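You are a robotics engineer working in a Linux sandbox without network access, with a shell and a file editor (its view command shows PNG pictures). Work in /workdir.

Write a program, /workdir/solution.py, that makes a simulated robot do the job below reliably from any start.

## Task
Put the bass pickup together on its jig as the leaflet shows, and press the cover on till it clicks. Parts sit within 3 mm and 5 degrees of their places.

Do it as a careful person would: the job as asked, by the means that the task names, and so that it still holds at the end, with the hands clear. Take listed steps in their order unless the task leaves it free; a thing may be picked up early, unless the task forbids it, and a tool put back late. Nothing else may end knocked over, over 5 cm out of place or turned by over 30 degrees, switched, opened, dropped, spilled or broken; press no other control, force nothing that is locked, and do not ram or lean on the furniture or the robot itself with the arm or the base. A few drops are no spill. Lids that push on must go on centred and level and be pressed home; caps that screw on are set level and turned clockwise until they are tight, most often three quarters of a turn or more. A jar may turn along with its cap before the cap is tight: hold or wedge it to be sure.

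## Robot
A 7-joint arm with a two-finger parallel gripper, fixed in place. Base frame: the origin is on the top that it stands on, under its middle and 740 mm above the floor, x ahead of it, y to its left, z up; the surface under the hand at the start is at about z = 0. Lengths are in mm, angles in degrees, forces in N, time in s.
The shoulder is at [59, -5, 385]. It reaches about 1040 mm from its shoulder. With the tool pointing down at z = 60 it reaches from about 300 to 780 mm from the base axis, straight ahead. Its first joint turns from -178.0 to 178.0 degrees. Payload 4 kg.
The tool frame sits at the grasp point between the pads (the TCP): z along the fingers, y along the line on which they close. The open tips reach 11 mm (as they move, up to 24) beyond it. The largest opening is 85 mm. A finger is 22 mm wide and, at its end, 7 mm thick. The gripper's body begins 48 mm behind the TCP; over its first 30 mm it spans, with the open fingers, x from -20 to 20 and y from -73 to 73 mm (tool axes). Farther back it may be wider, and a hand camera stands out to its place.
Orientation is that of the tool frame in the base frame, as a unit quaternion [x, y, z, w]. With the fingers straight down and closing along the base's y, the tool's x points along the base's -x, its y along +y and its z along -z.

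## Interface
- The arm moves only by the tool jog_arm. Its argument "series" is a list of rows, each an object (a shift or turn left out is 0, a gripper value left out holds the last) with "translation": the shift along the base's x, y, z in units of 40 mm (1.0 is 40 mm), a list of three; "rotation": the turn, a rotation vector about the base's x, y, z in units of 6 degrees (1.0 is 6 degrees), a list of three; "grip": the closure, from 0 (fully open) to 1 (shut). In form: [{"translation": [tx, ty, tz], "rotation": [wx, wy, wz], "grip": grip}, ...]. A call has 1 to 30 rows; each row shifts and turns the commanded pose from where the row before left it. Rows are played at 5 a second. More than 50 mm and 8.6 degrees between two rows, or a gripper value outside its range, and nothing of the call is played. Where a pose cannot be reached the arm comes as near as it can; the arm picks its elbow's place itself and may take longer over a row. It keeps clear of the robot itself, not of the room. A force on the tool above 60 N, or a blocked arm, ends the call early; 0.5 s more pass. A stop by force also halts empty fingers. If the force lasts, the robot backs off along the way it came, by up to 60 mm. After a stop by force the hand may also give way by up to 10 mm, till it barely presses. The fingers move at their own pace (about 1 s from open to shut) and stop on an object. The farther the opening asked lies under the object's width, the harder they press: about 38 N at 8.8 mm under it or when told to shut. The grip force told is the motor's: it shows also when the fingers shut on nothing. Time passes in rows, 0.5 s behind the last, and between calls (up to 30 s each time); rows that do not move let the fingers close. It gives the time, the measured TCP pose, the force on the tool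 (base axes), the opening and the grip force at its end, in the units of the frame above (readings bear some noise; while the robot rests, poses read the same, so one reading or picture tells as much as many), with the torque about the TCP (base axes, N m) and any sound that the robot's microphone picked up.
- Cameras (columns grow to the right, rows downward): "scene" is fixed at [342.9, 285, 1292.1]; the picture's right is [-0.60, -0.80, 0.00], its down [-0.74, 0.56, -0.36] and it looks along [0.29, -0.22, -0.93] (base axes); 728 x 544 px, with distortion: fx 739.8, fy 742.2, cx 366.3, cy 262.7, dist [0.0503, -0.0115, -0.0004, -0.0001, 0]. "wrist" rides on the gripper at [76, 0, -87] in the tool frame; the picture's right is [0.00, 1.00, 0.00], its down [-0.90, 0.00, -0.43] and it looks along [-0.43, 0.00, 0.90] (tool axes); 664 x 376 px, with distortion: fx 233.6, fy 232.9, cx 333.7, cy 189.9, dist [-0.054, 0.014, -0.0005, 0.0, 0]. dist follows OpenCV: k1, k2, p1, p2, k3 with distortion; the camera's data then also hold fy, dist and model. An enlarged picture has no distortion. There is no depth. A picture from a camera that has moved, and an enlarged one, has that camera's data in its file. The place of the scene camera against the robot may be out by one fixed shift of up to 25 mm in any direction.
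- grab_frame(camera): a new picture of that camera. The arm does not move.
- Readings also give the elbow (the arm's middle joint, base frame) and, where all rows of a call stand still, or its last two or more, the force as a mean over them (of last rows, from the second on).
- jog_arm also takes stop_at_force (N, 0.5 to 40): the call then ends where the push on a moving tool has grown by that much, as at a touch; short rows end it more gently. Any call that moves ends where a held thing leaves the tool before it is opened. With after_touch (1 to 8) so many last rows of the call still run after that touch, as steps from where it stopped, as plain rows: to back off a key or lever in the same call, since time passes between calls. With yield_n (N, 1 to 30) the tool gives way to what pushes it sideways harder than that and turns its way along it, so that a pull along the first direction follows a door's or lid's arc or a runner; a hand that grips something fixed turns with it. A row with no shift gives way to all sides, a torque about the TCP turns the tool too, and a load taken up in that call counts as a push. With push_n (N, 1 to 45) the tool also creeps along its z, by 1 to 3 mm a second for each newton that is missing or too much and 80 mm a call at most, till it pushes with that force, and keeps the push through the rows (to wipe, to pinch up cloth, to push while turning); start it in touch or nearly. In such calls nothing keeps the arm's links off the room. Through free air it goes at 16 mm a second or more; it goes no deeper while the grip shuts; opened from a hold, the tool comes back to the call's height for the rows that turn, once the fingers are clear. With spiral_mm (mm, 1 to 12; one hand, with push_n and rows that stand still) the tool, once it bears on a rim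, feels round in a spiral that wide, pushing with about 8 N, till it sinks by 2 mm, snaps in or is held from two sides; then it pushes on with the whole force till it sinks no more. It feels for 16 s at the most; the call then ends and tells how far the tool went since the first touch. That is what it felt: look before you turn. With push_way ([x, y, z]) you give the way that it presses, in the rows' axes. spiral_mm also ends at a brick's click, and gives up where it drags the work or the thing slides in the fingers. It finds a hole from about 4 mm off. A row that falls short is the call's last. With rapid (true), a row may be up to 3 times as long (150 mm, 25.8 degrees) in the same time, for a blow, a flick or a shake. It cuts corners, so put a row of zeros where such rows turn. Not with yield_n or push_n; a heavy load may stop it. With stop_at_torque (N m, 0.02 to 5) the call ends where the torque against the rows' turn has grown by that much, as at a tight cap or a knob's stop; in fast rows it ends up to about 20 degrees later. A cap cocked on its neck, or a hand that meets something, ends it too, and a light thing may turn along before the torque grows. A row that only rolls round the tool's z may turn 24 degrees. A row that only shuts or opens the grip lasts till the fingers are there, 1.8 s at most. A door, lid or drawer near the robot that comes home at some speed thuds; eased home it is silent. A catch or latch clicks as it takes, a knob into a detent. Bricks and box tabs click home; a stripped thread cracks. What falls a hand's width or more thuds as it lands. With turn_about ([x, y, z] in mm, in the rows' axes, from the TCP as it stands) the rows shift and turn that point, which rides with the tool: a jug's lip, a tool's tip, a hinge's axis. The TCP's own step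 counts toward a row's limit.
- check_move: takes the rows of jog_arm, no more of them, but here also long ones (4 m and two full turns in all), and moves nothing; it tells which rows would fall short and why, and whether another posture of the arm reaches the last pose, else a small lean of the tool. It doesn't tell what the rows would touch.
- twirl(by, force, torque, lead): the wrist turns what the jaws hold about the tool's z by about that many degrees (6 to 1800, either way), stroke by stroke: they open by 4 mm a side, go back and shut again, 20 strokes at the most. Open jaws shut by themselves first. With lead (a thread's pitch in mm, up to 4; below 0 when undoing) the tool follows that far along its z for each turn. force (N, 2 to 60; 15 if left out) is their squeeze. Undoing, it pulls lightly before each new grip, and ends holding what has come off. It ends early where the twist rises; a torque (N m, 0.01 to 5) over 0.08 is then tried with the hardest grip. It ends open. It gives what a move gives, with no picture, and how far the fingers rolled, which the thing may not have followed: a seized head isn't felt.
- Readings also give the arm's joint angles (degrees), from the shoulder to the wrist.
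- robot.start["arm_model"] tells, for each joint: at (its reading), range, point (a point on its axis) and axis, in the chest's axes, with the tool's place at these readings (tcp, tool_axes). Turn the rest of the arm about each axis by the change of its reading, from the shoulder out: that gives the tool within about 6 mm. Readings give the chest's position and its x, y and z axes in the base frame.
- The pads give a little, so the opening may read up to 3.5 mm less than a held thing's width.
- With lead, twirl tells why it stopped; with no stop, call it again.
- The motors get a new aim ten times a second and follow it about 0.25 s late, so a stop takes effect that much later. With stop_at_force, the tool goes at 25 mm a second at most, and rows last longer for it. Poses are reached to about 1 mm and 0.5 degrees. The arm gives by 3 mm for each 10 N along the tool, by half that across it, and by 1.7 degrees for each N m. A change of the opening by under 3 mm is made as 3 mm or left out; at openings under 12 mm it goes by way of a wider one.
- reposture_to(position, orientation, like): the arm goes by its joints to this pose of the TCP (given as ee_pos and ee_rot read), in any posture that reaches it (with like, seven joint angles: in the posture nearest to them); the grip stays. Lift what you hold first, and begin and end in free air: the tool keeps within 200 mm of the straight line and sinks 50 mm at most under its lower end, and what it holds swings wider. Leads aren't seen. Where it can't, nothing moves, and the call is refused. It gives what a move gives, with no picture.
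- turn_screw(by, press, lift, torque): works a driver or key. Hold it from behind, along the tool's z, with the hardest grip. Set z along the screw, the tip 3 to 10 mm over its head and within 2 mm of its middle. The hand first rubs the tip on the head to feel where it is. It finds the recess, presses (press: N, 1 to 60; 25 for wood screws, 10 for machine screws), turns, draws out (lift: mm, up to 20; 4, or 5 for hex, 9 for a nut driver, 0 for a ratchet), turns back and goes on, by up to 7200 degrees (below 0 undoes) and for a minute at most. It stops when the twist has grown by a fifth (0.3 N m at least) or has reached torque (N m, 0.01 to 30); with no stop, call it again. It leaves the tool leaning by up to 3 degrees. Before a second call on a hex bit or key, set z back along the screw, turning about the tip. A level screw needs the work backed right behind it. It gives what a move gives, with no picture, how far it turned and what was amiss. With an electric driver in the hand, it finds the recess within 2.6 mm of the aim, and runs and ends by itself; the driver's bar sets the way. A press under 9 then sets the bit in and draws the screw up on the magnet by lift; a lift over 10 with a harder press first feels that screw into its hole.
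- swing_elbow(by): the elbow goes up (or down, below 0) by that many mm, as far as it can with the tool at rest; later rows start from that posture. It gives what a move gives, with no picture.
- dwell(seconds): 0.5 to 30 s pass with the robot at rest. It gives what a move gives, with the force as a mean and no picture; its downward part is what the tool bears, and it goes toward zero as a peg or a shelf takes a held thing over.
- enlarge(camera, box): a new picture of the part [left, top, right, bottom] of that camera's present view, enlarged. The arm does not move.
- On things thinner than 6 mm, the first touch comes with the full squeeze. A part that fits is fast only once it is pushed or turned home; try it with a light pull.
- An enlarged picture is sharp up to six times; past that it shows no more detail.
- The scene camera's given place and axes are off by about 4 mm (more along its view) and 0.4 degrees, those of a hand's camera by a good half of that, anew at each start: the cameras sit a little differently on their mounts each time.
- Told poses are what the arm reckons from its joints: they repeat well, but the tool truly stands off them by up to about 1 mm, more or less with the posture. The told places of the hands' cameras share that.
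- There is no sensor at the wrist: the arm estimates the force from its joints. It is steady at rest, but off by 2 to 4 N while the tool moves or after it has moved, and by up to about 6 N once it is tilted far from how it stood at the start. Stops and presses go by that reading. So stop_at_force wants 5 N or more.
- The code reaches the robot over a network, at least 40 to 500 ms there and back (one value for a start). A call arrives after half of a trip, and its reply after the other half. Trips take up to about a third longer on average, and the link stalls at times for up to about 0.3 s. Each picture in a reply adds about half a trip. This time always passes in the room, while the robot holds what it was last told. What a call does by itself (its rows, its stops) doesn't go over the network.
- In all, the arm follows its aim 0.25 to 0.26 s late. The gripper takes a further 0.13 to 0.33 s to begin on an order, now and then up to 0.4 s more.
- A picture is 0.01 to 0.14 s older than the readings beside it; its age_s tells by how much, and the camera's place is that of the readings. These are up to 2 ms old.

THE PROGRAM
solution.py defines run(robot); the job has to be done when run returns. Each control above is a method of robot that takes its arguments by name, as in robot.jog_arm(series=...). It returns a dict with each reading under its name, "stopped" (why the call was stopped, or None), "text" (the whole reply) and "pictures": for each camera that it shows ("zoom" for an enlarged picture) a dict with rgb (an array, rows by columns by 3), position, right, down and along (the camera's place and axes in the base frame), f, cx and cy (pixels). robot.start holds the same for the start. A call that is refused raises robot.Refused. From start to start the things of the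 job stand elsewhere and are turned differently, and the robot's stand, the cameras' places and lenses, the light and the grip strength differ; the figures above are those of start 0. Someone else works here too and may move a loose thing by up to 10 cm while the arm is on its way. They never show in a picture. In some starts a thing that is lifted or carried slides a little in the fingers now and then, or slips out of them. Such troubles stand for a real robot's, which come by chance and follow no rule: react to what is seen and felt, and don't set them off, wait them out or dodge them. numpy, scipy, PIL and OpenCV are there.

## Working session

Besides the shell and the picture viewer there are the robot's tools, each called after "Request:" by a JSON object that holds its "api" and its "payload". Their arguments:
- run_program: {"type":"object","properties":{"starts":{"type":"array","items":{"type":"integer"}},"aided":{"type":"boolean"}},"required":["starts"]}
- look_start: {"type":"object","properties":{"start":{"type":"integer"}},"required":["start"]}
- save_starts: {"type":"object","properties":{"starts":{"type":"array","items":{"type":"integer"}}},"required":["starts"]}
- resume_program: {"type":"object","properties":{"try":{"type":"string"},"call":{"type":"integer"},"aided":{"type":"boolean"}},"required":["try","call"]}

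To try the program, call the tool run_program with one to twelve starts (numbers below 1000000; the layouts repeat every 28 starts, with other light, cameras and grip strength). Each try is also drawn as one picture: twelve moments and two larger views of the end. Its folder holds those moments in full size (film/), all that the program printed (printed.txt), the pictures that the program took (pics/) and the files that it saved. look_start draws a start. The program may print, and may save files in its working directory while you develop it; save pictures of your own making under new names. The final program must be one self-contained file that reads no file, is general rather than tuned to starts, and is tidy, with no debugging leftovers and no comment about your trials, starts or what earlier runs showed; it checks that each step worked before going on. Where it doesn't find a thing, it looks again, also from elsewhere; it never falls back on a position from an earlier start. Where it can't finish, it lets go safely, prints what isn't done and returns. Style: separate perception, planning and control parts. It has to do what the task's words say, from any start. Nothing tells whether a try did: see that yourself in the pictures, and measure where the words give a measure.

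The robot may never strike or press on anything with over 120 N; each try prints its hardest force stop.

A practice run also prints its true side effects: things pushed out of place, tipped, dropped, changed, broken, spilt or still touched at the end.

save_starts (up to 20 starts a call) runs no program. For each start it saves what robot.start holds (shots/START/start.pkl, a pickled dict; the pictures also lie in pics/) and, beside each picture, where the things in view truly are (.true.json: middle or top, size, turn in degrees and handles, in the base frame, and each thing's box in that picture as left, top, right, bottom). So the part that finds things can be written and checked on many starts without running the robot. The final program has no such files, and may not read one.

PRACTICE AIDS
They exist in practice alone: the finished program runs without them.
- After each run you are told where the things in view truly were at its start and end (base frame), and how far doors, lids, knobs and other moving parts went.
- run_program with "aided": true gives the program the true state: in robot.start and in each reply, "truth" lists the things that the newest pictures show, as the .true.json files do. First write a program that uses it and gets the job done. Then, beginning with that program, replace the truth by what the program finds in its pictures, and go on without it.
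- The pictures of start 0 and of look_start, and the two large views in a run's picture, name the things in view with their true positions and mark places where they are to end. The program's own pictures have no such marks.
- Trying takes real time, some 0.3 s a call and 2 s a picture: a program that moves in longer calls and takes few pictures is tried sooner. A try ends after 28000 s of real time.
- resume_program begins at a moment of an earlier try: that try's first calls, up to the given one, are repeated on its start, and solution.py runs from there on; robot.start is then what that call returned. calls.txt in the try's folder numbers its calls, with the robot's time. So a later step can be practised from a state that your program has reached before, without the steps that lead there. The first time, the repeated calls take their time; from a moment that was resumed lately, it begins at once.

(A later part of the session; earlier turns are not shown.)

View /workdir/v/a.png

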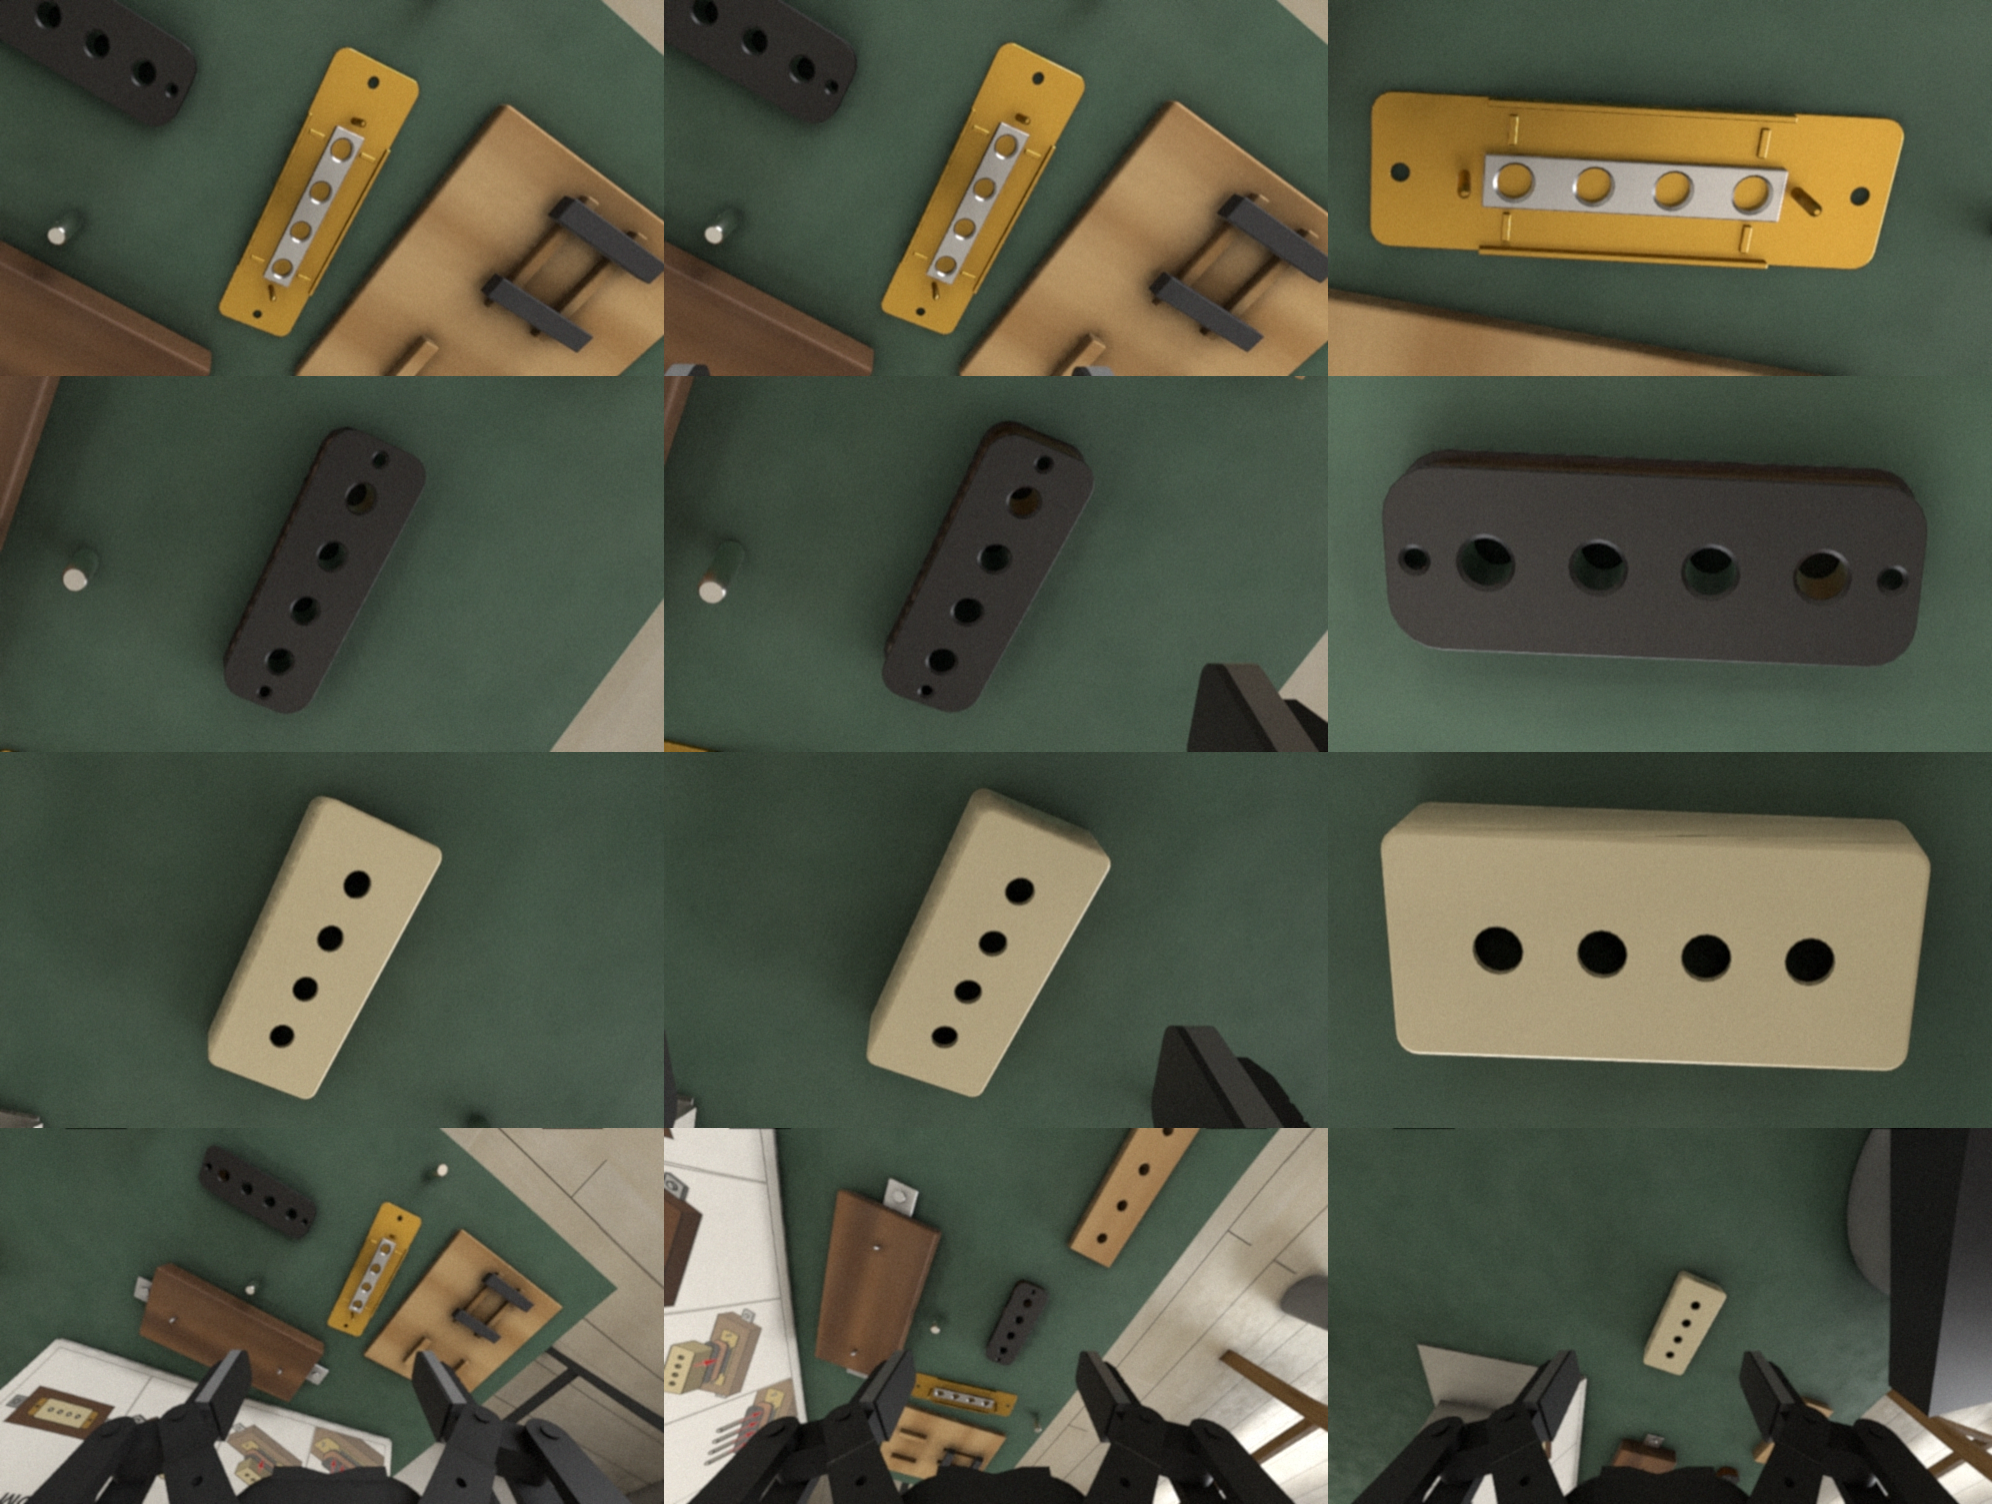

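```bash
cd /workdir; mkdir -p dev; cat > dev/lib0.py <<'E'
import numpy as np, cv2, pickle, time
from scipy.spatial.transform import Rotation as Rot
def rv(v): return Rot.from_rotvec(np.asarray(v,float),degrees=True).as_matrix()
def lg(R): return Rot.from_matrix(R).as_rotvec(degrees=True)
def down(yaw,pitch=0,roll=0):
    """yaw = heading of tool x (camera side); pitch>0 leans fingers toward tool +x"""
    return rv([0,0,yaw])@np.diag([1.,-1,-1])@rv([0,pitch,0])@rv([roll,0,0])
class Kin:
    def __init__(s,st):
        m=st['arm_model']; s.q0=np.array(m['at']); c=np.array(st['chest position'])
        s.pt=np.array(m['point'])+c; s.ax=np.array(m['axis']); s.ax/=np.linalg.norm(s.ax,axis=1)[:,None]
        s.p0=np.array(m['tcp'])+c; s.R0=np.array(m['tool_axes']).T; s.lim=np.array(m['range'])
        Rs=Rot.from_quat(st['ee_rot']).as_matrix()
        if np.abs(s.R0-Rs).sum()>np.abs(s.R0.T-Rs).sum()+1e-2: s.R0=s.R0.T
    def fk(s,q):
        R=np.eye(3);t=np.zeros(3);P=[];A=[]
        for p,a,d in zip(s.pt,s.ax,np.asarray(q)-s.q0):
            P.append(R@p+t);A.append(R@a)
            Q=cv2.Rodrigues(a*np.radians(d))[0]
            t=t+R@(p-Q@p);R=R@Q
        return R@s.p0+t,R@s.R0,np.array(P),np.array(A)
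    def ik(s,p,R,q7=None):
        az=np.degrees(np.arctan2(p[1]-s.pt[0,1],p[0]-s.pt[0,0]))
        yaw=np.degrees(np.arctan2(R[1,0],R[0,0]))
        q=np.array([az,40,0,80,0,60,(yaw-az+180)%360-180.])
        idx=[0,1,3,4,5,6]
        for i in range(60):
            pp,RR,P,A=s.fk(q)
            e=np.r_[p-pp,np.radians(lg(R@RR.T))*300]
            if np.linalg.norm(e)<.05: return q
            J=np.vstack([np.cross(A,pp-P).T,A.T*300])[:,idx]
            d=np.degrees(np.linalg.solve(J.T@J+100*np.eye(6),J.T@e))
            q[idx]+=d*min(1,15/np.abs(d).max())
        return None
class Arm:
    def __init__(s,robot):
        s.r=robot; s.last=robot.start; s.g=0.; s.log=[]
        s.kin=Kin(robot.start) if 'arm_model' in robot.start else None
    @property
    def p(s): return np.array(s.last['ee_pos'])
    @property
    def R(s): return Rot.from_quat(s.last['ee_rot']).as_matrix()
    def jog(s,rows,**k):
        s.last=s.r.jog_arm(series=rows,**k); return s.last
    def go(s,p,R=None,g=None,step=35,settle=1,v=False,**k):
        R=s.R if R is None else R
        if g is not None: s.g=g
        p=np.array(p,float); d=p-s.p; w=lg(R@s.R.T)
        n=int(max(1,np.ceil(np.linalg.norm(d)/step),np.ceil(np.linalg.norm(w)/8)))
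        rows=[{'translation':list(d/n/40),'rotation':list(w/n/6),'grip':s.g}]*n+[{'grip':s.g}]*settle
        while rows:
            r=s.jog(rows[:30],**k); rows=rows[30:]
        if v or r['stopped'] or 'out of reach' in r['text']: print('go',p.round(1),n,np.round(s.p-p,2),np.round(lg(s.R@R.T),2),r['stopped'],r['clock'],r['joint angles'],r['wrist_force'],r['finger_gap'],'SHORT' if 'out of reach' in r['text'] else '')
        return r
    def grip(s,g):
        s.g=g; return s.jog([{'grip':g}])
    def repost(s,p,R):
        q=s.kin.ik(np.array(p,float),R)
        s.last=s.r.reposture_to(position=list(map(float,p)),orientation=list(Rot.from_matrix(R).as_quat()),like=list(q))
        print('repost',q.round(1),s.last['joint angles'],s.last['clock'],s.p-p)
    def full(s,tag):
        f=s.r.grab_frame(camera='wrist')['pictures']['wrist']
        s.log.append((tag,s.last['ee_pos'],s.last['ee_rot'],f,s.last['joint angles'],s.last['finger_gap'])); return f
    def zoom(s,tag,P,cam='wrist'):
        w=s.r.start['pictures'][cam]
        if cam=='wrist':
            C=s.p+s.R@[76,0,-87]; A=(s.R@np.array([[0,1,0],[-.9029,0,-.43],[-.43,0,.9029]]).T)
            f,cx,cy,W,H=233.6,333.7,189.9,663,375
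        else:
            C=w['position'];A=np.array([w['right'],w['down'],w['along']]).T; f,cx,cy,W,H=w['f'],w['cx'],w['cy'],727,543
        q=(np.array(P)-C)@A
        uv=q[:,:2]/q[:,2:]*f+[cx,cy]
        box=np.clip(np.r_[uv.min(0),uv.max(0)],0,[W,H,W,H])
        z=s.r.enlarge(camera=cam,box=[int(v) for v in box])
        s.log.append((tag,s.last['ee_pos'],s.last['ee_rot'],z['pictures']['zoom'],s.last['joint angles'],s.last['finger_gap']))
        return z
    def save(s): pickle.dump(s.log,open('log.pkl','wb'))
def boxpts(c,yaw,size,m=6):
    L,W,H=size
    return np.array([[a*(L/2+m),b*(W/2+m),z] for a in(-1,1) for b in(-1,1) for z in(0,H)])@rv([0,0,yaw]).T+np.r_[c[:2],0]
E
python3 - <<'E'
import json,numpy as np
j=json.load(open('/workdir/runs/002_start5/pics/007_zoom.json'))
for u,v in((189,302),(527,176)):
    d=np.array(j['along'])+np.array(j['right'])*(u-j['cx'])/j['f']+np.array(j['down'])*(v-j['cy'])/j['f']
    p=np.array(j['position']); print(p+d*(20-p[2])/d[2])
j=json.load(open('/workdir/runs/002_start5/pics/007_zoom.json'))
for u,v in((485,327),):
    d=np.array(j['along'])+np.array(j['right'])*(u-j['cx'])/j['f']+np.array(j['down'])*(v-j['cy'])/j['f']
    p=np.array(j['position']); print(p+d*(26-p[2])/d[2], 'true 295,-399')
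E
```

```text
[ 268.18880498 -504.59686189   20.        ]
[ 187.05084633 -424.08659549   20.        ]
[ 271.73895592 -413.468254     26.        ] true 295,-399
```

```bash
cd /workdir; cat > solution.py <<'E'
import sys; sys.path.insert(0,'/workdir/dev')
from lib0 import *
def run(robot):
    a=Arm(robot); st=robot.start
    T={t['name']:t for t in st['truth']}
    a.go(a.p+[0,0,80])
    a.repost([300,-330,300],down(-45))
    print(a.last['text'])
    def view(tag,c,yaw,size,ty,pitch,dist,dx=30,roll=0):
        R=down(ty,pitch,roll); c=np.array([c[0],c[1],size[2]])
        p=c-R@[dx,0,dist]
        a.go(p,R,settle=2,v=True)
        a.zoom(tag,boxpts(c,yaw,size))
    J=[251,-450]
    a.go([251,-420,150],down(-45))
    for k,(ty,pi,di,ro) in enumerate([(-45,0,110,0),(-45,20,110,0),(-45,-20,110,0),(0,0,90,0),(45,0,70,0),(45,20,80,0),(45,-25,90,0),(90,0,100,0),(0,0,100,20),(-90,0,100,0),(-135,0,80,0)]):
        view('jig%d'%k,J,-45,(215,80,20),ty,pi,di,roll=ro)
        if k in (0,4,5):
            for s in(-1,1):
                a.zoom('pin%d_%d'%(k,s),boxpts(np.array(J)+s*57*np.array([.707,-.707]),-45,(30,30,28)))
    a.go(a.p+[0,0,30],down(-60))
    for name in('pickup base plate','wound coil','pickup cover'):
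        t=T[name]; y=(t['yaw']+45+90)%180-90-45
        a.go(np.r_[t['centre'][:2],110],down(-45))
        base=y+90 if abs(y+90+45)<=abs(y-90+45) else y-90
        for k,(ty,pi,di,dx) in enumerate([(base,0,40,70),(base,-25,45,20),(base,20,50,70),(y,0,60,20)]):
            view(name[-5:].strip()+str(k),t['centre'],t['yaw'],t['size'],ty,pi,di,dx)
    a.go([200,-330,110],down(-45))
    for k,(ty,pi,di,dx) in enumerate([(-45,0,35,70),(-45,-25,45,0),(-45,0,20,0),(30,0,30,20)]):
        view('pole%d'%k,[168,-214],0,(8,8,26),ty,pi,di,dx)
    a.go([240,-205,110],down(-45))
    for k,(ty,pi,di,dx) in enumerate([(45,0,60,70),(45,-25,60,20)]):
        view('block%d'%k,[240,-205],135,(120,40,14),ty,pi,di,dx)
    a.go([480,-480,120],down(-45))
    for k,(ty,pi,di,dx) in enumerate([(-45,0,100,60),(45,0,100,40),(45,-25,100,20)]):
        view('rest%d'%k,[480,-496],136,(140,150,16),ty,pi,di,dx)
    for k,(ty,pi,di,dx) in enumerate([(45,0,40,60),(45,-25,45,20),(-45,0,40,20)]):
        view('bars%d'%k,[505,-471],136,(56,50,22),ty,pi,di,dx)
    a.save()
    a.go([400,-300,110],down(-45))
    a.go([330,-250,60],down(-45),settle=2,v=True)
    for g in(0,.2,.4,.5,.6,.7,.8,.9,1):
        r=a.grip(g); print('grip',g,r['finger_gap'],r['finger_force'],r['clock'])
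        r=a.jog([{}]*3); print('   later',r['finger_gap'],r['finger_force'],r['clock'])
        if g in(0,.5,.8,1):
            a.zoom('fing%g'%g,np.array([[x,y,z] for x in(-14,14) for y in(-r['finger_gap']/2-12,r['finger_gap']/2+12) for z in(-20,28)])@a.R.T+a.p)
    a.go([150,-310,100],down(-45))
    for g in(1,.55,0):
        a.grip(g)
        a.go([150,-310,40],down(-45),settle=2,v=True)
        r=a.go([150,-310,8],down(-45),step=2,settle=0,v=True,stop_at_force=6)
        print(r['text'])
        r=robot.dwell(seconds=1); a.last=r; print(r['ee_pos'],r['wrist_force'])
        a.go([150,-310,40],down(-45),settle=2,v=True)
    for d in([.3,0,0],[0,.3,0],[-1,0,0],[0,0,.3],[0,-.5,0],[.15,.15,0]):
        a.go(a.p+d,down(-45),settle=1,v=True)
    a.save()
    print('.\n'*400)
E
```

```text
(no output)
```

Request:
{"api": "run_program", "payload": {"starts": [5], "aided": true}}

```text
start 5: the program ran to its end; ended at 189 s after 132 calls; force stops 0; side effects: none; picture: runs/004_start5/film.png
truly, at the start (base frame, mm): pickup base plate middle [400.0, -419.0, 9.0], turned 54.0 degrees; ferrite bar middle [491.0, -486.0, 18.0], turned 136.0 degrees; ferrite bar middle [519.0, -457.0, 18.0], turned 136.0 degrees; pole piece middle [295.0, -399.0, 13.0], turned 143.0 degrees; pole piece middle [168.0, -214.0, 13.0], turned -28.0 degrees; pole piece middle [461.0, -347.0, 13.0], turned 126.0 degrees; pole piece middle [124.0, -239.0, 13.0], turned 160.0 degrees; wound coil middle [326.0, -330.0, 7.0], turned -43.0 degrees; pickup cover middle [25.0, -280.0, 12.0], turned -46.0 degrees; drilled block middle [240.0, -205.0, 7.0], turned 135.0 degrees; leaflet middle [163.0, -607.0, 133.0], turned 144.0 degrees; parts rest middle [480.0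, -496.0, 8.0], turned 136.0 degrees
truly, at the end (base frame, mm): pickup base plate middle [400.0, -419.0, 9.0], turned 54.0 degrees; ferrite bar middle [491.0, -486.0, 18.0], turned 136.0 degrees; ferrite bar middle [519.0, -457.0, 18.0], turned 136.0 degrees; pole piece middle [295.0, -399.0, 13.0], turned 143.0 degrees; pole piece middle [168.0, -214.0, 13.0], turned -28.0 degrees; pole piece middle [461.0, -347.0, 13.0], turned 126.0 degrees; pole piece middle [124.0, -239.0, 13.0], turned 160.0 degrees; wound coil middle [326.0, -330.0, 7.0], turned -43.0 degrees; pickup cover middle [25.0, -280.0, 12.0], turned -46.0 degrees; drilled block middle [240.0, -205.0, 7.0], turned 135.0 degrees; leaflet middle [163.0, -607.0, 133.0], turned 144.0 degrees; parts rest middle [480.0, -496.0, 8.0], turned 136.0 degrees; black pickup middle [-191.0, -127.0, 13.0], turned 137.0 degrees
 51.4, 130.4, -96.4, 46.6, 117.6] [0.8, -0.1, 0.5] 85.2 
clock: 179.4
ee_pos: [150.5, -310.6, 11.2]
ee_rot: [0.924, -0.382, 0.0, -0.001]
wrist_force: [0.8, -0.1, 0.5]
wrist_torque: [-0.02, 0.12, -0.14]
finger_gap: 85.2
finger_force: 0.0
joint angles: [-37.6, 67.5, 51.4, 130.4, -96.4, 46.6, 117.6]
elbow: [365.1, -245.1, 540.9]
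joints allow a turn about the tool's z of: [360.0, -60.0]
chest position: [-0.0, -0.0, 384.7]
chest axes: [[1.0, 0.0, 0.0], [0.0, 1.0, 0.0], [0.0, 0.0, 1.0]]
stopped in row 17: the force on the tool changed by as much as was asked; the commanded pose now lies on the row's line, as far along as the tool got
[150.5, -310.7, 11.2] [0.9, -0.3, 0.4]
go [ 150. -310.   40.] 1 [ 0.4  0.5 -0.1] [-0.41 -0.08  0.08] None 182.4 [-36.5, 62.8, 54.0, 131.9, -91.3, 46.0, 115.2] [-0.5, -0.5, 0.0] 85.2 
go [ 150.7 -309.5   39.9] 1 [-0.3 -0.3  0. ] [ 0.11 -0.04  0.08] None 183.4 [-36.6, 62.8, 53.9, 131.4, -90.1, 46.0, 114.1] [0.5, -1.4, -0.1] 85.2 
go [ 150.4 -309.5   39.9] 1 [ 0.  -0.2 -0.1] [ 0.11 -0.04  0.08] None 184.5 [-36.6, 62.8, 53.9, 131.4, -90.1, 46.0, 114.1] [0.4, -1.4, -0.2] 85.2 
go [ 149.4 -309.7   39.8] 1 [0.  0.1 0. ] [ 0.11 -0.04 -0.03] None 185.5 [-36.8, 62.9, 54.0, 131.4, -90.2, 46.1, 114.3] [0.0, -1.1, -0.1] 85.2 
go [ 149.4 -309.6   40.1] 1 [ 0.1  0.  -0.3] [ 0.11 -0.04  0.08] None 186.6 [-36.8, 62.9, 54.0, 131.4, -90.2, 46.1, 114.3] [0.0, -1.1, -0.1] 85.2 
go [ 149.5 -310.1   39.8] 1 [0.  0.5 0. ] [ 0.11 -0.04  0.08] None 187.6 [-36.8, 62.9, 54.0, 131.4, -90.2, 46.1, 114.3] [0.0, -1.1, -0.1] 85.2 
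go [ 149.6 -309.5   39.8] 1 [-0.25 -0.05  0.  ] [-0.41 -0.08  0.08] None 188.7 [-36.7, 62.8, 53.9, 131.9, -91.3, 46.0, 115.4] [-0.3, -0.5, -0.6] 85.2 
.
.
.
.
.
.
.
.
.
.
.
.
.
.
.
.
.
.
.
.
.
.
.
.
.
.
.
.
.
.
.
.
.
.
.
.
.
.
.
.
.
.
.
.
.
.
.
.
.
.
.
.
.
.
.
.
.
.
.
.
.
.
.
.
.
.
.
.
.
.
.
.
.
.
.
.
.
.
.
.
.
.
.
.
.
.
.
.
.
.
.
.
.
.
.
.
.
.
.
.
.
.
.
.
.
.
.
.
.
.
.
.
.
.
.
.
.
.
.
.
.
.
.
.
.
.
.
.
.
.
.
.
.
.
.
.
.
.
.
.
.
.
.
.
.
.
.
.
.
.
.
.
.
.
.
.
.
.
.
.
.
.
.
.
.
.
.
.
.
.
.
.
.
.
.
.
.
.
.
.
.
.
.
.
.
.
.
.
.
.
.
.
.
.
.
.
.
.
.
.
.
.
.
.
.
.
.
.
.
.
.
.
.
.
.
.
.
.
.
.
.
.
.
.
.
.
.
.
.
.
.
.
.
.
.
.
.
.
.
.
.
.
.
.
.
.
.
.
.
.
.
.
.
.
.
.
.
.
.
.
.
.
.
.
.
.
.
.
.
.
.
.
.
.
.
.
.
.
.
.
.
.
.
.
.
.
.
.
.
.
.
.
.
.
.
.
.
.
.
.
.
.
.
.
.
.
.
.
.
.
.
.
.
.
.
.
.
.
.
.
.
.
.
.
.
.
.
.
.
.
.
.
.
.
.
.
.
.
.
.
.
.
.
.
.
.
.
.
.
.
.
.
.
.
.
.
.
.
.
.
.
.
.
.
.
.
.
.
.
.
.
.
.
.
.
.
.
.
.
.
.
.
.
.
.
.
.
.
.
.
.
.
.
.
.
.
.
.
.
.
```

```bash
cd /workdir; d=$(ls -d runs/* | tail -1); grep -v '^\.$' $d/printed.txt | cut -c1-200
```

```text
repost [-54.2  20.    0.  102.9   0.   57.1   9.2] [-54.1, 20.1, -0.2, 102.8, 0.4, 57.2, 8.6] 9.2 [-0.1  0.1  0. ]
clock: 9.2
ee_pos: [299.9, -329.9, 300.0]
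ee_rot: [0.924, -0.383, -0.001, 0.001]
wrist_force: [-0.3, -1.0, -0.6]
wrist_torque: [0.06, -0.01, -0.07]
finger_gap: 85.2
finger_force: 0.1
joint angles: [-54.1, 20.1, -0.2, 102.8, 0.4, 57.2, 8.6]
elbow: [140.0, -120.0, 779.9]
chest position: [-0.0, -0.0, 384.7]
chest axes: [[1.0, 0.0, 0.0], [0.0, 1.0, 0.0], [0.0, 0.0, 1.0]]
go [ 229.8 -428.8  130. ] 1 [-0.29  0.89 -0.3 ] [-0.04 -0.11 -0.03] None 12.5 [-68.2, 41.9, 0.6, 103.4, -1.0, 34.6, 24.4] [1.1, -1.0, -0.2] 85.2 
go [ 204.5 -403.5  113.1] 3 [ 0.54 -0.44  0.69] [ 0.03 -0.08  0.01] None 14.9 [-91.0, 41.0, -17.4, 127.3, -2.5, -3.6, 36.9] [-0.2, -1.6, 0.7] 85.2 
go [ 257.7 -456.7  133.6] 6 [-0.27 -0.33 -0.43] [-0.01  0.07  0.11] None 17.6 [-59.3, 56.3, 7.3, 72.1, 0.6, 70.8, 19.2] [1.8, 0.6, 0.3] 85.2 
go [ 221. -450.  110.] 7 [0.1 0.  0.5] [0.11 0.11 0.  ] None 20.4 [-75.8, 46.2, -8.4, 99.6, 10.7, 35.1, 61.1] [0.4, -1.0, 0.2] 85.2 
go [ 229.8 -471.2   90. ] 6 [ 0.11  0.61 -0.5 ] [-0.02 -0.26 -0.08] None 22.9 [-82.3, 51.8, -19.4, 95.1, 25.2, 37.4, 94.4] [-0.6, -0.3, 0.4] 85.2 
go [ 211.7 -489.3   84.9] 3 [-1.02 -0.52  0.29] [0.13 0.09 0.19] None 25.3 [-99.2, 63.4, -32.8, 78.4, 15.5, 56.0, 114.9] [0.0, -1.8, 1.8] 85.2 
go [ 258.7 -442.3  114.2] 6 [0.83 0.33 0.35] [-0.08  0.09 -0.07] None 28.2 [-46.0, 46.9, 6.4, 105.1, 40.5, 32.4, 59.7] [1.4, -0.4, 0.2] 85.2 
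go [ 251. -480.  120.] 7 [-0.7 -0.4 -0.2] [-0.08 -0.41  0.  ] None 30.9 [-86.9, 52.6, -31.2, 90.9, 34.3, 46.1, 131.5] [-0.3, -1.2, -0.9] 85.2 
go [ 221.  -484.2  114. ] 12 [1.2  0.9  0.03] [ 0.28 -0.02  0.11] None 34.6 [-80.4, 60.7, -12.0, 67.6, 4.7, 71.9, 70.5] [1.3, -0.6, 1.1] 85.2 
go [ 251. -420.  120.] 12 [ 0.4 -0.3 -0.1] [ 0.   -0.32  0.16] None 38.3 [-56.2, 43.6, 14.5, 103.8, -18.0, 34.7, -8.0] [0.1, -1.6, 0.6] 85.2 
go [ 272.2 -428.8  100. ] 6 [-0.61  0.19  0.1 ] [ 0.    0.   -0.23] None 40.9 [-47.2, 48.8, 26.1, 100.9, -32.6, 38.0, -43.4] [-1.6, -0.3, 0.0] 85.2 
go [ 343.4 -377.9   57. ] 3 [-0.17 -0.04  0.6 ] [ 0.   -0.36 -0.22] None 47.3 [-52.4, 51.3, 1.7, 101.8, -3.7, 26.7, 20.5] [0.8, -1.0, 0.3] 85.2 
go [ 400.7 -419.5   66.2] 4 [-0.72 -0.28 -0.54] [ 0.03 -0.    0.09] None 49.6 [-45.6, 72.3, 7.2, 49.9, -1.4, 82.5, 13.9] [0.6, 1.2, 0.1] 85.2 
go [ 332.9 -370.3   40. ] 6 [ 0.15 -0.22  0.76] [-0.09  0.29  0.12] None 52.6 [-66.4, 52.7, -10.6, 122.3, -1.7, -12.7, 27.1] [0.2, -2.3, -0.5] 85.2 
go [ 411.8 -402.8   77. ] 12 [ 1.14  1.22 -0.4 ] [-0.05  0.1   0.  ] None 56.3 [-30.1, 57.5, 32.7, 88.8, -39.4, 45.8, -47.0] [0.7, -0.7, -0.1] 85.2 
go [ 373.7 -278.8   54. ] 11 [0.16 0.71 0.6 ] [ 0.2  -0.16 -0.08] None 62.9 [-23.2, 51.5, 27.2, 113.0, -50.3, 28.0, -45.4] [0.2, -0.4, -0.1] 85.2 
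go [ 325.4 -330.7   63.2] 4 [ 0.41  0.15 -0.24] [-0.39  0.27 -0.08] None 65.0 [-56.3, 54.4, 16.9, 104.3, -52.3, 47.8, -20.9] [1.1, -1.1, 0.9] 85.2 
go [ 382.5 -269.4   37. ] 6 [ 0.28 -0.21  0.46] [-0.06 -0.05  0.05] None 67.4 [3.3, 64.0, 45.3, 108.9, -43.4, 31.3, -69.3] [-1.1, 0.2, 0.2] 85.2 
go [ 311.4 -316.4   74. ] 12 [-0.87 -0.04 -0.6 ] [0.3  0.13 0.04] None 71.1 [-50.1, 45.5, 2.5, 115.1, -5.5, 19.8, 14.0] [0.1, -1.4, -0.4] 85.2 
go [ -25.4 -328.6   64. ] 12 [ 0.15 -0.57 -0.3 ] [-0.02  0.36  0.05] None 77.5 [-115.3, 46.1, -14.9, 126.9, 55.2, 13.5, 94.3] [1.2, -0.5, -0.7] 85.2 
go [  25.6 -279.4   73.2] 4 [-21.34 -21.12  -4.44] [ 7.58 -7.56 -0.01] None 79.8 [-68.9, 48.9, 29.4, 144.8, 29.8, -22.2, 102.6] [0.6, -1.2, 0.2] 85.2 SHORT
go [ -34.6 -337.6   47. ] 5 [0.02 0.17 0.56] [-0.28  0.01  0.09] None 82.5 [-136.0, 61.1, -36.0, 105.9, 33.8, 43.9, 125.7] [0.2, 0.6, -0.8] 85.2 
go [  11.1 -265.6   84. ] 12 [-0.01 -0.29 -0.2 ] [-0.36  0.03 -0.41] None 86.2 [-101.0, 39.9, -0.2, 140.4, 0.0, -0.8, 54.5] [-0.2, -2.8, -1.4] 85.2 
go [ 118.5 -164.5   61. ] 6 [ 28.5 -60.4  17.9] [ 0.17 -0.19 -0.03] None 90.8 [-73.4, 41.7, -5.4, 145.2, -26.5, -7.6, 50.7] [0.0, -1.8, -0.6] 85.2 SHORT
go [ 181.4 -227.4   66.8] 4 [0.25 0.35 0.02] [ 0.32 -0.03  0.27] None 93.0 [-39.3, 52.2, 24.2, 119.0, -21.2, 38.8, 34.0] [0.6, 0.4, 0.5] 85.2 
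go [ 168. -214.   46.] 4 [-0.2 -0.5 -0.3] [ 0.03  0.36 -0.03] None 95.4 [-70.9, 50.1, -10.3, 144.8, -30.2, -16.4, 48.5] [0.4, -1.4, 0.7] 85.2 
go [ 150.7 -224.    56. ] 10 [1.02 0.6  0.1 ] [-0.05 -0.25  0.02] None 98.7 [-75.3, 47.5, -9.6, 145.1, -29.1, -14.2, 127.3] [0.2, -1.1, 0.3] 85.2 
go [ 190.5 -254.5   74. ] 12 [ 1.1 -0.1 -0.6] [-0.11 -0.04  0.28] None 105.2 [-62.5, 42.0, 0.5, 137.2, -23.8, 0.7, 132.0] [0.1, -0.2, -0.5] 85.2 
go [ 245.1 -199.9   76.8] 4 [0.09 0.59 0.57] [-0.22  0.15 -0.06] None 107.6 [8.2, 54.2, 40.7, 135.9, -45.6, 12.5, 112.2] [0.8, -0.6, -0.6] 85.2 
go [ 437.6 -453.6  116. ] 2 [-0.37  0.27  0.1 ] [0.   0.   0.08] None 112.6 [-23.0, 67.7, 60.5, 75.3, -59.1, 69.9, 41.8] [-0.3, -1.9, 1.6] 85.2 
go [ 451.7 -524.3  116. ] 12 [-0.22  0.18  0.5 ] [ 0.15 -0.06  0.03] None 116.3 [-36.8, 68.4, 45.1, 55.6, -44.5, 70.6, 120.2] [-0.4, -1.4, 0.4] 85.2 
go [ 497.1 -478.9  115.1] 4 [-0.27  0.03 -0.18] [-0.35  0.1  -0.14] None 118.4 [-15.5, 75.4, 59.1, 56.2, -33.7, 67.8, 99.5] [-0.1, 0.0, -1.3] 85.2 
go [ 462.6 -513.4   62. ] 4 [ 0.23 -0.17  0.1 ] [-0.06 -0.15  0.03] None 120.5 [-35.3, 72.8, 44.4, 56.8, -47.2, 65.7, 120.3] [0.0, -0.5, 1.3] 85.2 
go [ 505.6 -470.4   71.2] 4 [-0.33  0.87 -0.44] [ 0.03 -0.1   0.05] None 122.6 [-15.3, 79.1, 57.5, 55.2, -34.9, 65.5, 97.5] [0.1, -1.8, -2.2] 85.2 
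go [ 490.9 -456.9   62. ] 12 [ 0.54 -0.04  1.2 ] [ 0.12 -0.3  -0.03] None 126.3 [-23.6, 75.3, 58.7, 64.8, -62.1, 69.9, 34.1] [-0.7, -0.9, -0.2] 85.2 
go [ 330. -250.   60.] 3 [-0.2 -0.1  0.3] [ 0.    0.   -0.03] None 130.3 [-6.5, 59.6, 54.4, 123.4, -78.2, 45.8, 70.2] [0.1, -1.8, 0.2] 85.2 
grip 0 85.2 0.1 131.1
   later 85.2 0.1 132.4
grip 0.2 68.5 0.1 133.9
   later 68.5 0.0 135.1
grip 0.4 51.1 0.0 136.6
   later 51.1 0.0 137.8
grip 0.5 42.5 0.0 139.1
   later 42.5 0.1 140.4
grip 0.6 34.4 0.2 141.9
   later 34.4 0.1 143.1
grip 0.7 25.1 0.1 144.4
   later 25.1 0.1 145.7
grip 0.8 17.1 0.0 147.0
   later 17.1 0.1 148.2
grip 0.9 8.4 0.1 149.7
   later 8.4 0.2 151.0
grip 1 0.0 32.0 152.2
   later 0.0 32.1 153.5
go [ 150. -310.   40.] 2 [ 0.  -0.2 -0.6] [ 0.21 -0.09 -0.03] None 158.2 [-36.5, 63.3, 54.6, 131.3, -90.1, 46.9, 114.1] [0.7, -1.0, 0.8] 0.0 
go [ 150. -310.    8.] 16 [ 0.   0.  16.1] [ 0.21 -0.09 -0.03] stopped in row 10: the force on the tool changed by as much as was asked; the commanded pose now lies on the row's line, as far along as 
clock: 160.8
ee_pos: [150.0, -310.0, 24.1]
ee_rot: [0.924, -0.383, 0.0, -0.002]
wrist_force: [0.8, -1.8, 0.7]
wrist_torque: [0.22, 0.16, 0.02]
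finger_gap: 0.0
finger_force: 31.9
joint angles: [-37.1, 65.7, 53.0, 130.9, -93.5, 47.0, 116.1]
elbow: [363.1, -239.1, 553.0]
joints allow a turn about the tool's z of: [290.0, -60.0]
chest position: [-0.0, -0.0, 384.7]
chest axes: [[1.0, 0.0, 0.0], [0.0, 1.0, 0.0], [0.0, 0.0, 1.0]]
stopped in row 10: the force on the tool changed by as much as was asked; the commanded pose now lies on the row's line, as far along as the tool got
[150.0, -310.1, 24.2] [1.1, -1.9, 0.6]
go [ 150. -310.   40.] 1 [-0.5 -0.6 -0.4] [-0.34  0.39 -0.03] None 163.8 [-36.0, 63.2, 54.5, 131.7, -91.0, 46.2, 114.6] [-0.7, -1.5, -0.3] 0.0 
go [ 150. -310.   40.] 1 [ 0.4  0.5 -0.2] [ 0.21 -0.09 -0.03] None 166.5 [-36.5, 63.1, 54.4, 131.4, -90.1, 46.6, 114.1] [-0.8, -1.5, 0.2] 38.1 
go [ 150. -310.    8.] 16 [ 0.7  0.6 15.2] [ 0.21 -0.09 -0.03] stopped in row 11: the force on the tool changed by as much as was asked; the commanded pose now lies on the row's line, as far along as 
clock: 169.3
ee_pos: [150.7, -309.4, 23.2]
ee_rot: [0.924, -0.383, 0.0, -0.002]
wrist_force: [0.6, -0.1, 1.3]
wrist_torque: [0.09, 0.04, 0.05]
finger_gap: 38.1
finger_force: 0.1
joint angles: [-37.1, 65.7, 52.7, 131.0, -93.9, 46.7, 116.3]
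elbow: [363.1, -239.0, 552.9]
joints allow a turn about the tool's z of: [360.0, -60.0]
chest position: [-0.0, -0.0, 384.7]
chest axes: [[1.0, 0.0, 0.0], [0.0, 1.0, 0.0], [0.0, 0.0, 1.0]]
stopped in row 11: the force on the tool changed by as much as was asked; the commanded pose now lies on the row's line, as far along as the tool got
[150.7, -309.4, 23.2] [0.6, -0.2, 1.1]
go [ 150. -310.   40.] 1 [-1.1  0.3 -0.5] [-0.3  -0.12 -0.03] None 172.2 [-36.7, 63.1, 54.2, 131.9, -91.4, 46.4, 115.5] [0.7, -2.8, 0.3] 38.1 
go [ 150. -310.   40.] 1 [ 0.8 -0.5  0.4] [0.18 0.42 0.08] None 175.1 [-36.0, 63.0, 54.4, 131.2, -89.6, 46.0, 113.1] [0.8, -0.3, -0.6] 85.2 
go [ 150. -310.    8.] 17 [ 0.5 -0.6  3.2] [ 0.11 -0.04  0.08] stopped in row 17: the force on the tool changed by as much as was asked; the commanded pose now lies on the row's line, as far along as 
clock: 179.4
ee_pos: [150.5, -310.6, 11.2]
ee_rot: [0.924, -0.382, 0.0, -0.001]
wrist_force: [0.8, -0.1, 0.5]
wrist_torque: [-0.02, 0.12, -0.14]
finger_gap: 85.2
finger_force: 0.0
joint angles: [-37.6, 67.5, 51.4, 130.4, -96.4, 46.6, 117.6]
elbow: [365.1, -245.1, 540.9]
joints allow a turn about the tool's z of: [360.0, -60.0]
chest position: [-0.0, -0.0, 384.7]
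chest axes: [[1.0, 0.0, 0.0], [0.0, 1.0, 0.0], [0.0, 0.0, 1.0]]
stopped in row 17: the force on the tool changed by as much as was asked; the commanded pose now lies on the row's line, as far along as the tool got
[150.5, -310.7, 11.2] [0.9, -0.3, 0.4]
go [ 150. -310.   40.] 1 [ 0.4  0.5 -0.1] [-0.41 -0.08  0.08] None 182.4 [-36.5, 62.8, 54.0, 131.9, -91.3, 46.0, 115.2] [-0.5, -0.5, 0.0] 85.2 
go [ 150.7 -309.5   39.9] 1 [-0.3 -0.3  0. ] [ 0.11 -0.04  0.08] None 183.4 [-36.6, 62.8, 53.9, 131.4, -90.1, 46.0, 114.1] [0.5, -1.4, -0.1] 85.2 
go [ 150.4 -309.5   39.9] 1 [ 0.  -0.2 -0.1] [ 0.11 -0.04  0.08] None 184.5 [-36.6, 62.8, 53.9, 131.4, -90.1, 46.0, 114.1] [0.4, -1.4, -0.2] 85.2 
go [ 149.4 -309.7   39.8] 1 [0.  0.1 0. ] [ 0.11 -0.04 -0.03] None 185.5 [-36.8, 62.9, 54.0, 131.4, -90.2, 46.1, 114.3] [0.0, -1.1, -0.1] 85.2 
go [ 149.4 -309.6   40.1] 1 [ 0.1  0.  -0.3] [ 0.11 -0.04  0.08] None 186.6 [-36.8, 62.9, 54.0, 131.4, -90.2, 46.1, 114.3] [0.0, -1.1, -0.1] 85.2 
go [ 149.5 -310.1   39.8] 1 [0.  0.5 0. ] [ 0.11 -0.04  0.08] None 187.6 [-36.8, 62.9, 54.0, 131.4, -90.2, 46.1, 114.3] [0.0, -1.1, -0.1] 85.2 
go [ 149.6 -309.5   39.8] 1 [-0.25 -0.05  0.  ] [-0.41 -0.08  0.08] None 188.7 [-36.7, 62.8, 53.9, 131.9, -91.3, 46.0, 115.4] [-0.3, -0.5, -0.6] 85.2 
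```

```bash
cd /workdir; cat > dev/mont.py <<'E'
import cv2,numpy as np,pickle,sys
def mont(ims,out,cols=3,size=(664,377)):
    ims=[cv2.resize(i,size,interpolation=cv2.INTER_AREA) if (i.shape[1],i.shape[0])!=size else i for i in ims]
    while len(ims)%cols: ims.append(np.zeros_like(ims[0]))
    cv2.imwrite(out,np.vstack([np.hstack(ims[i:i+cols]) for i in range(0,len(ims),cols)]))
def lab(im,t):
    im=np.ascontiguousarray(im[:,:,::-1]).copy(); cv2.putText(im,str(t),(5,18),0,.6,(0,255,255),1); return im
if __name__=='__main__':
    L=pickle.load(open(sys.argv[1],'rb')); tags=sys.argv[3:]
    mont([lab(l[3]['rgb'],l[0]) for t in tags for l in L if l[0]==t],sys.argv[2])
E
python3 dev/mont.py runs/004_start5/log.pkl v/a.png jig0 jig4 jig5 pin4_1 pin5_-1 rest1 bars1 pole1 pole2 fing0.5 fing1 plate1
```

```text
(no output)
```

View /workdir/v/a.png

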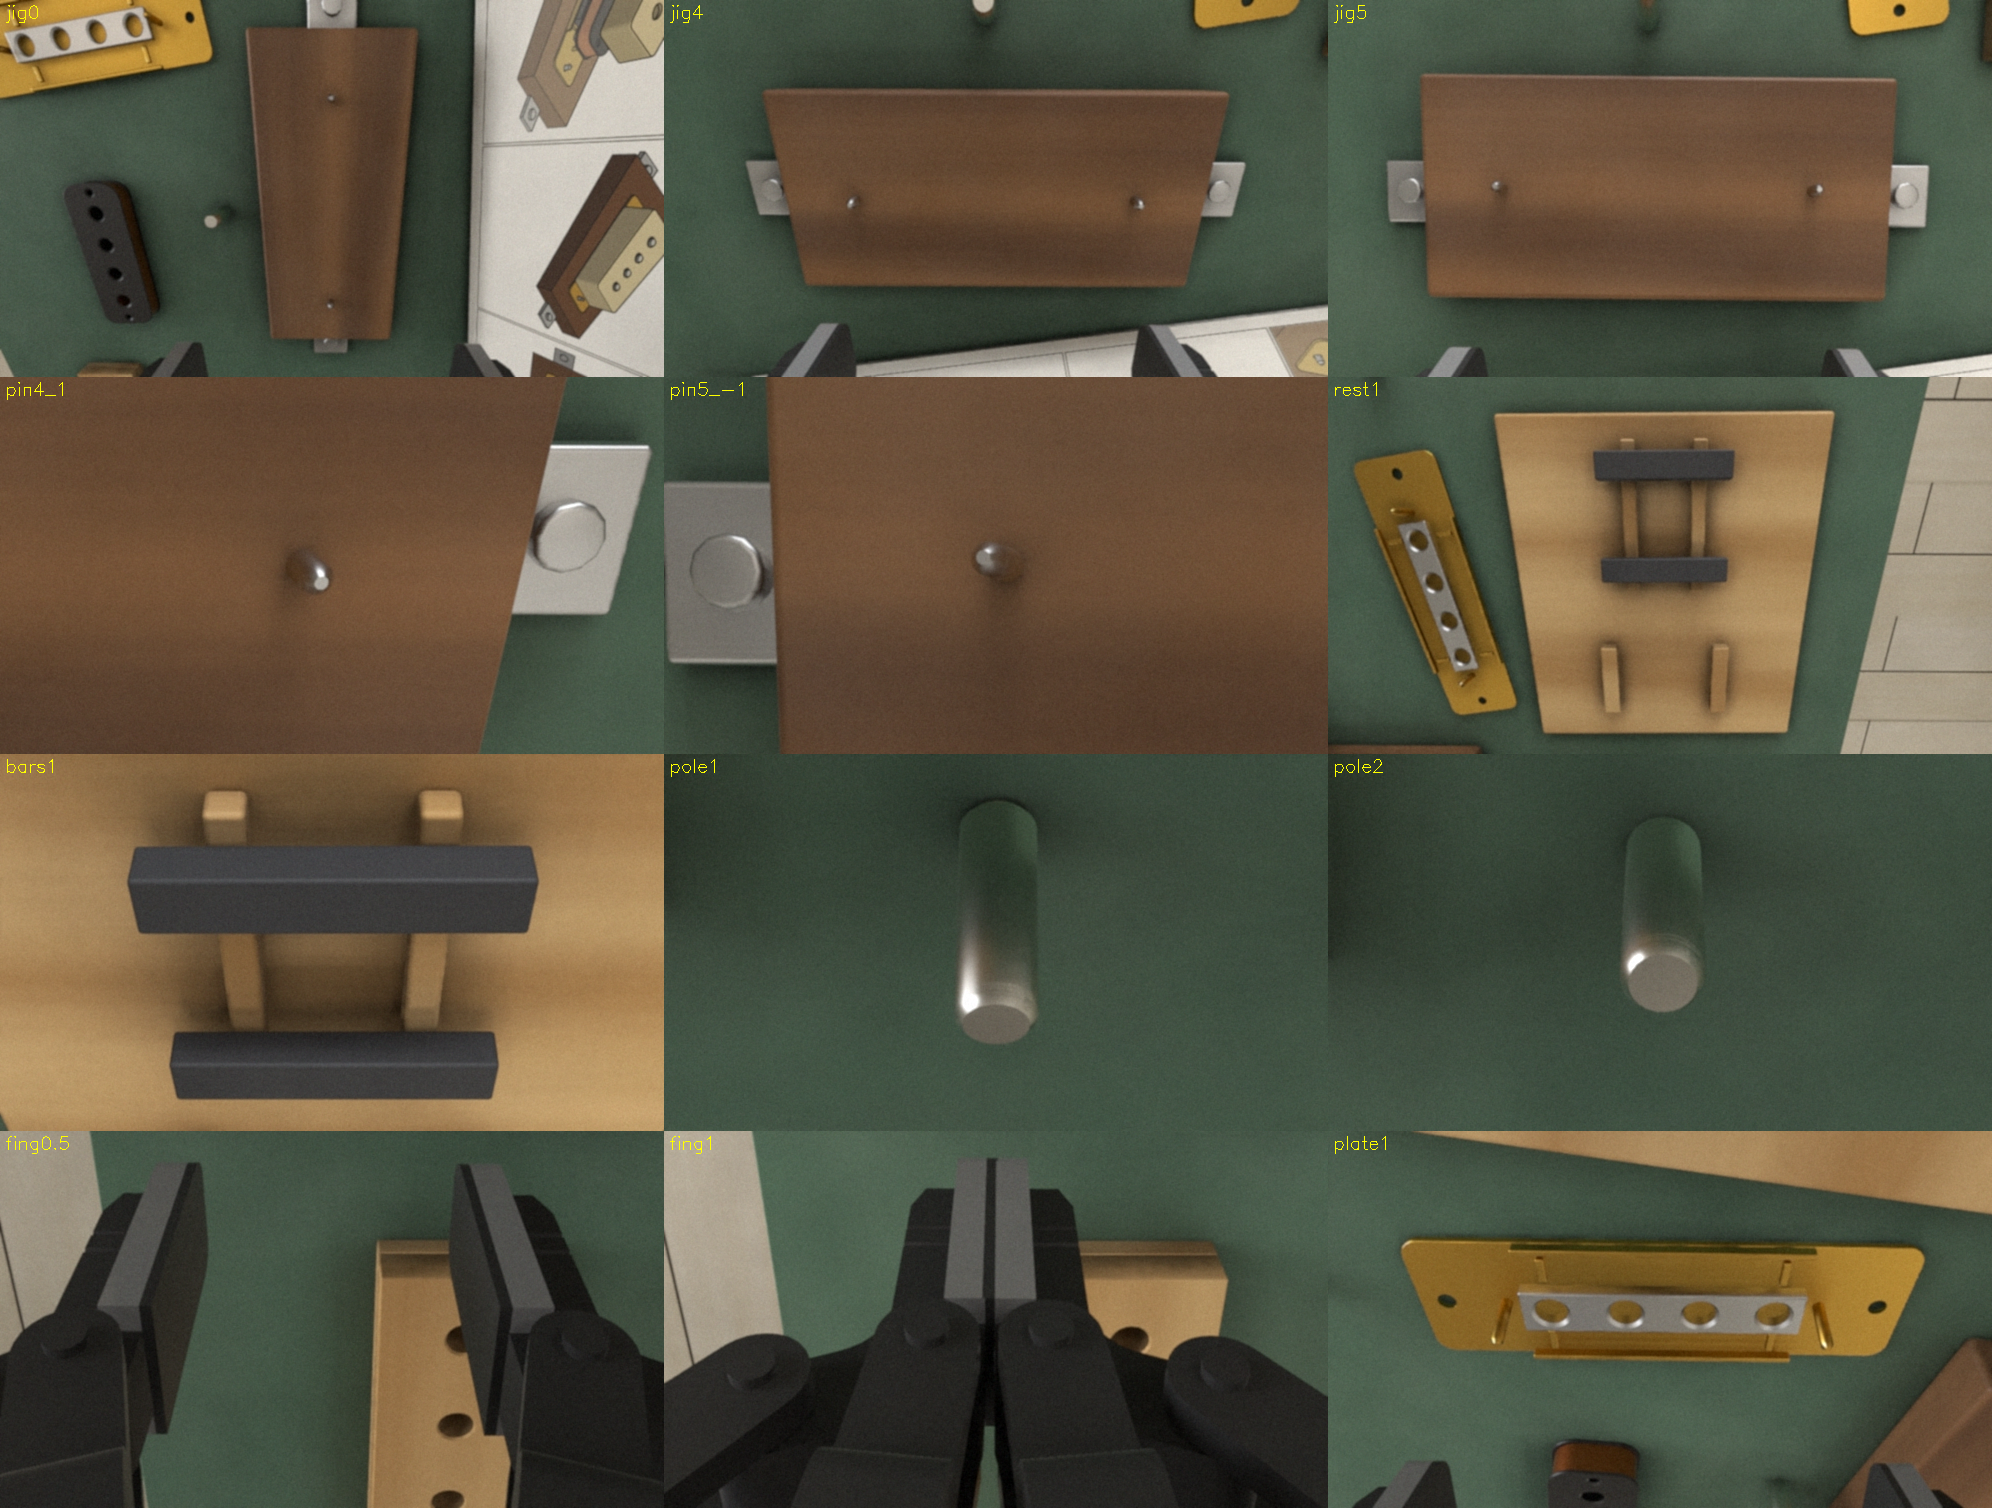

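```bash
cd /workdir; cat > dev/rect.py <<'E'
import sys; sys.path.insert(0,'/workdir/dev')
from lib0 import *
L={l[0]:l for l in pickle.load(open('runs/004_start5/log.pkl','rb'))}
def rect(tag,c,yaw,z,w,h,s=10,gain=1):
    p=L[tag][3]
    xs=(np.arange(w*s)+.5)/s-w/2; ys=h/2-(np.arange(h*s)+.5)/s
    X,Y=np.meshgrid(xs,ys); P=np.stack([X,Y,0*X],-1)@rv([0,0,yaw]).T+[c[0],c[1],z]
    q=(P-p['position'])@np.array([p['right'],p['down'],p['along']]).T
    uv=(q[...,:2]/q[...,2:]*p['f']+[p['cx'],p['cy']]).astype('f')
    im=cv2.remap(p['rgb'][:,:,::-1].copy(),uv[...,0],uv[...,1],cv2.INTER_CUBIC)
    im=np.clip(im*float(gain),0,255).astype('u1')
    for x in range(-w//2//10*10,w//2+1,10): cv2.line(im,(int((x+w/2)*s),0),(int((x+w/2)*s),14),(255,255,255)); cv2.putText(im,str(x),(int((x+w/2)*s)+2,26),0,.4,(255,255,255))
    return im
a=np.vstack([rect('plate0',[400,-419],54,1.5,140,46,7),rect('plate1',[400,-419],54,1.5,140,46,7),rect('plate2',[400,-419],54,1.5,140,46,7),rect('plate3',[400,-419],54,1.5,140,46,7)])
b=np.vstack([rect('coil0',[326,-330],-43,14,140,46,7,2),rect('coil1',[326,-330],-43,14,140,46,7,2),rect('coil3',[326,-330],-43,14,140,46,7,2),rect('cover0',[25,-280],-46,24,140,46,7)])
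cv2.imwrite('v/a.png',np.hstack([a,b]))
E
python3 dev/rect.py
```

```text
(no output)
```

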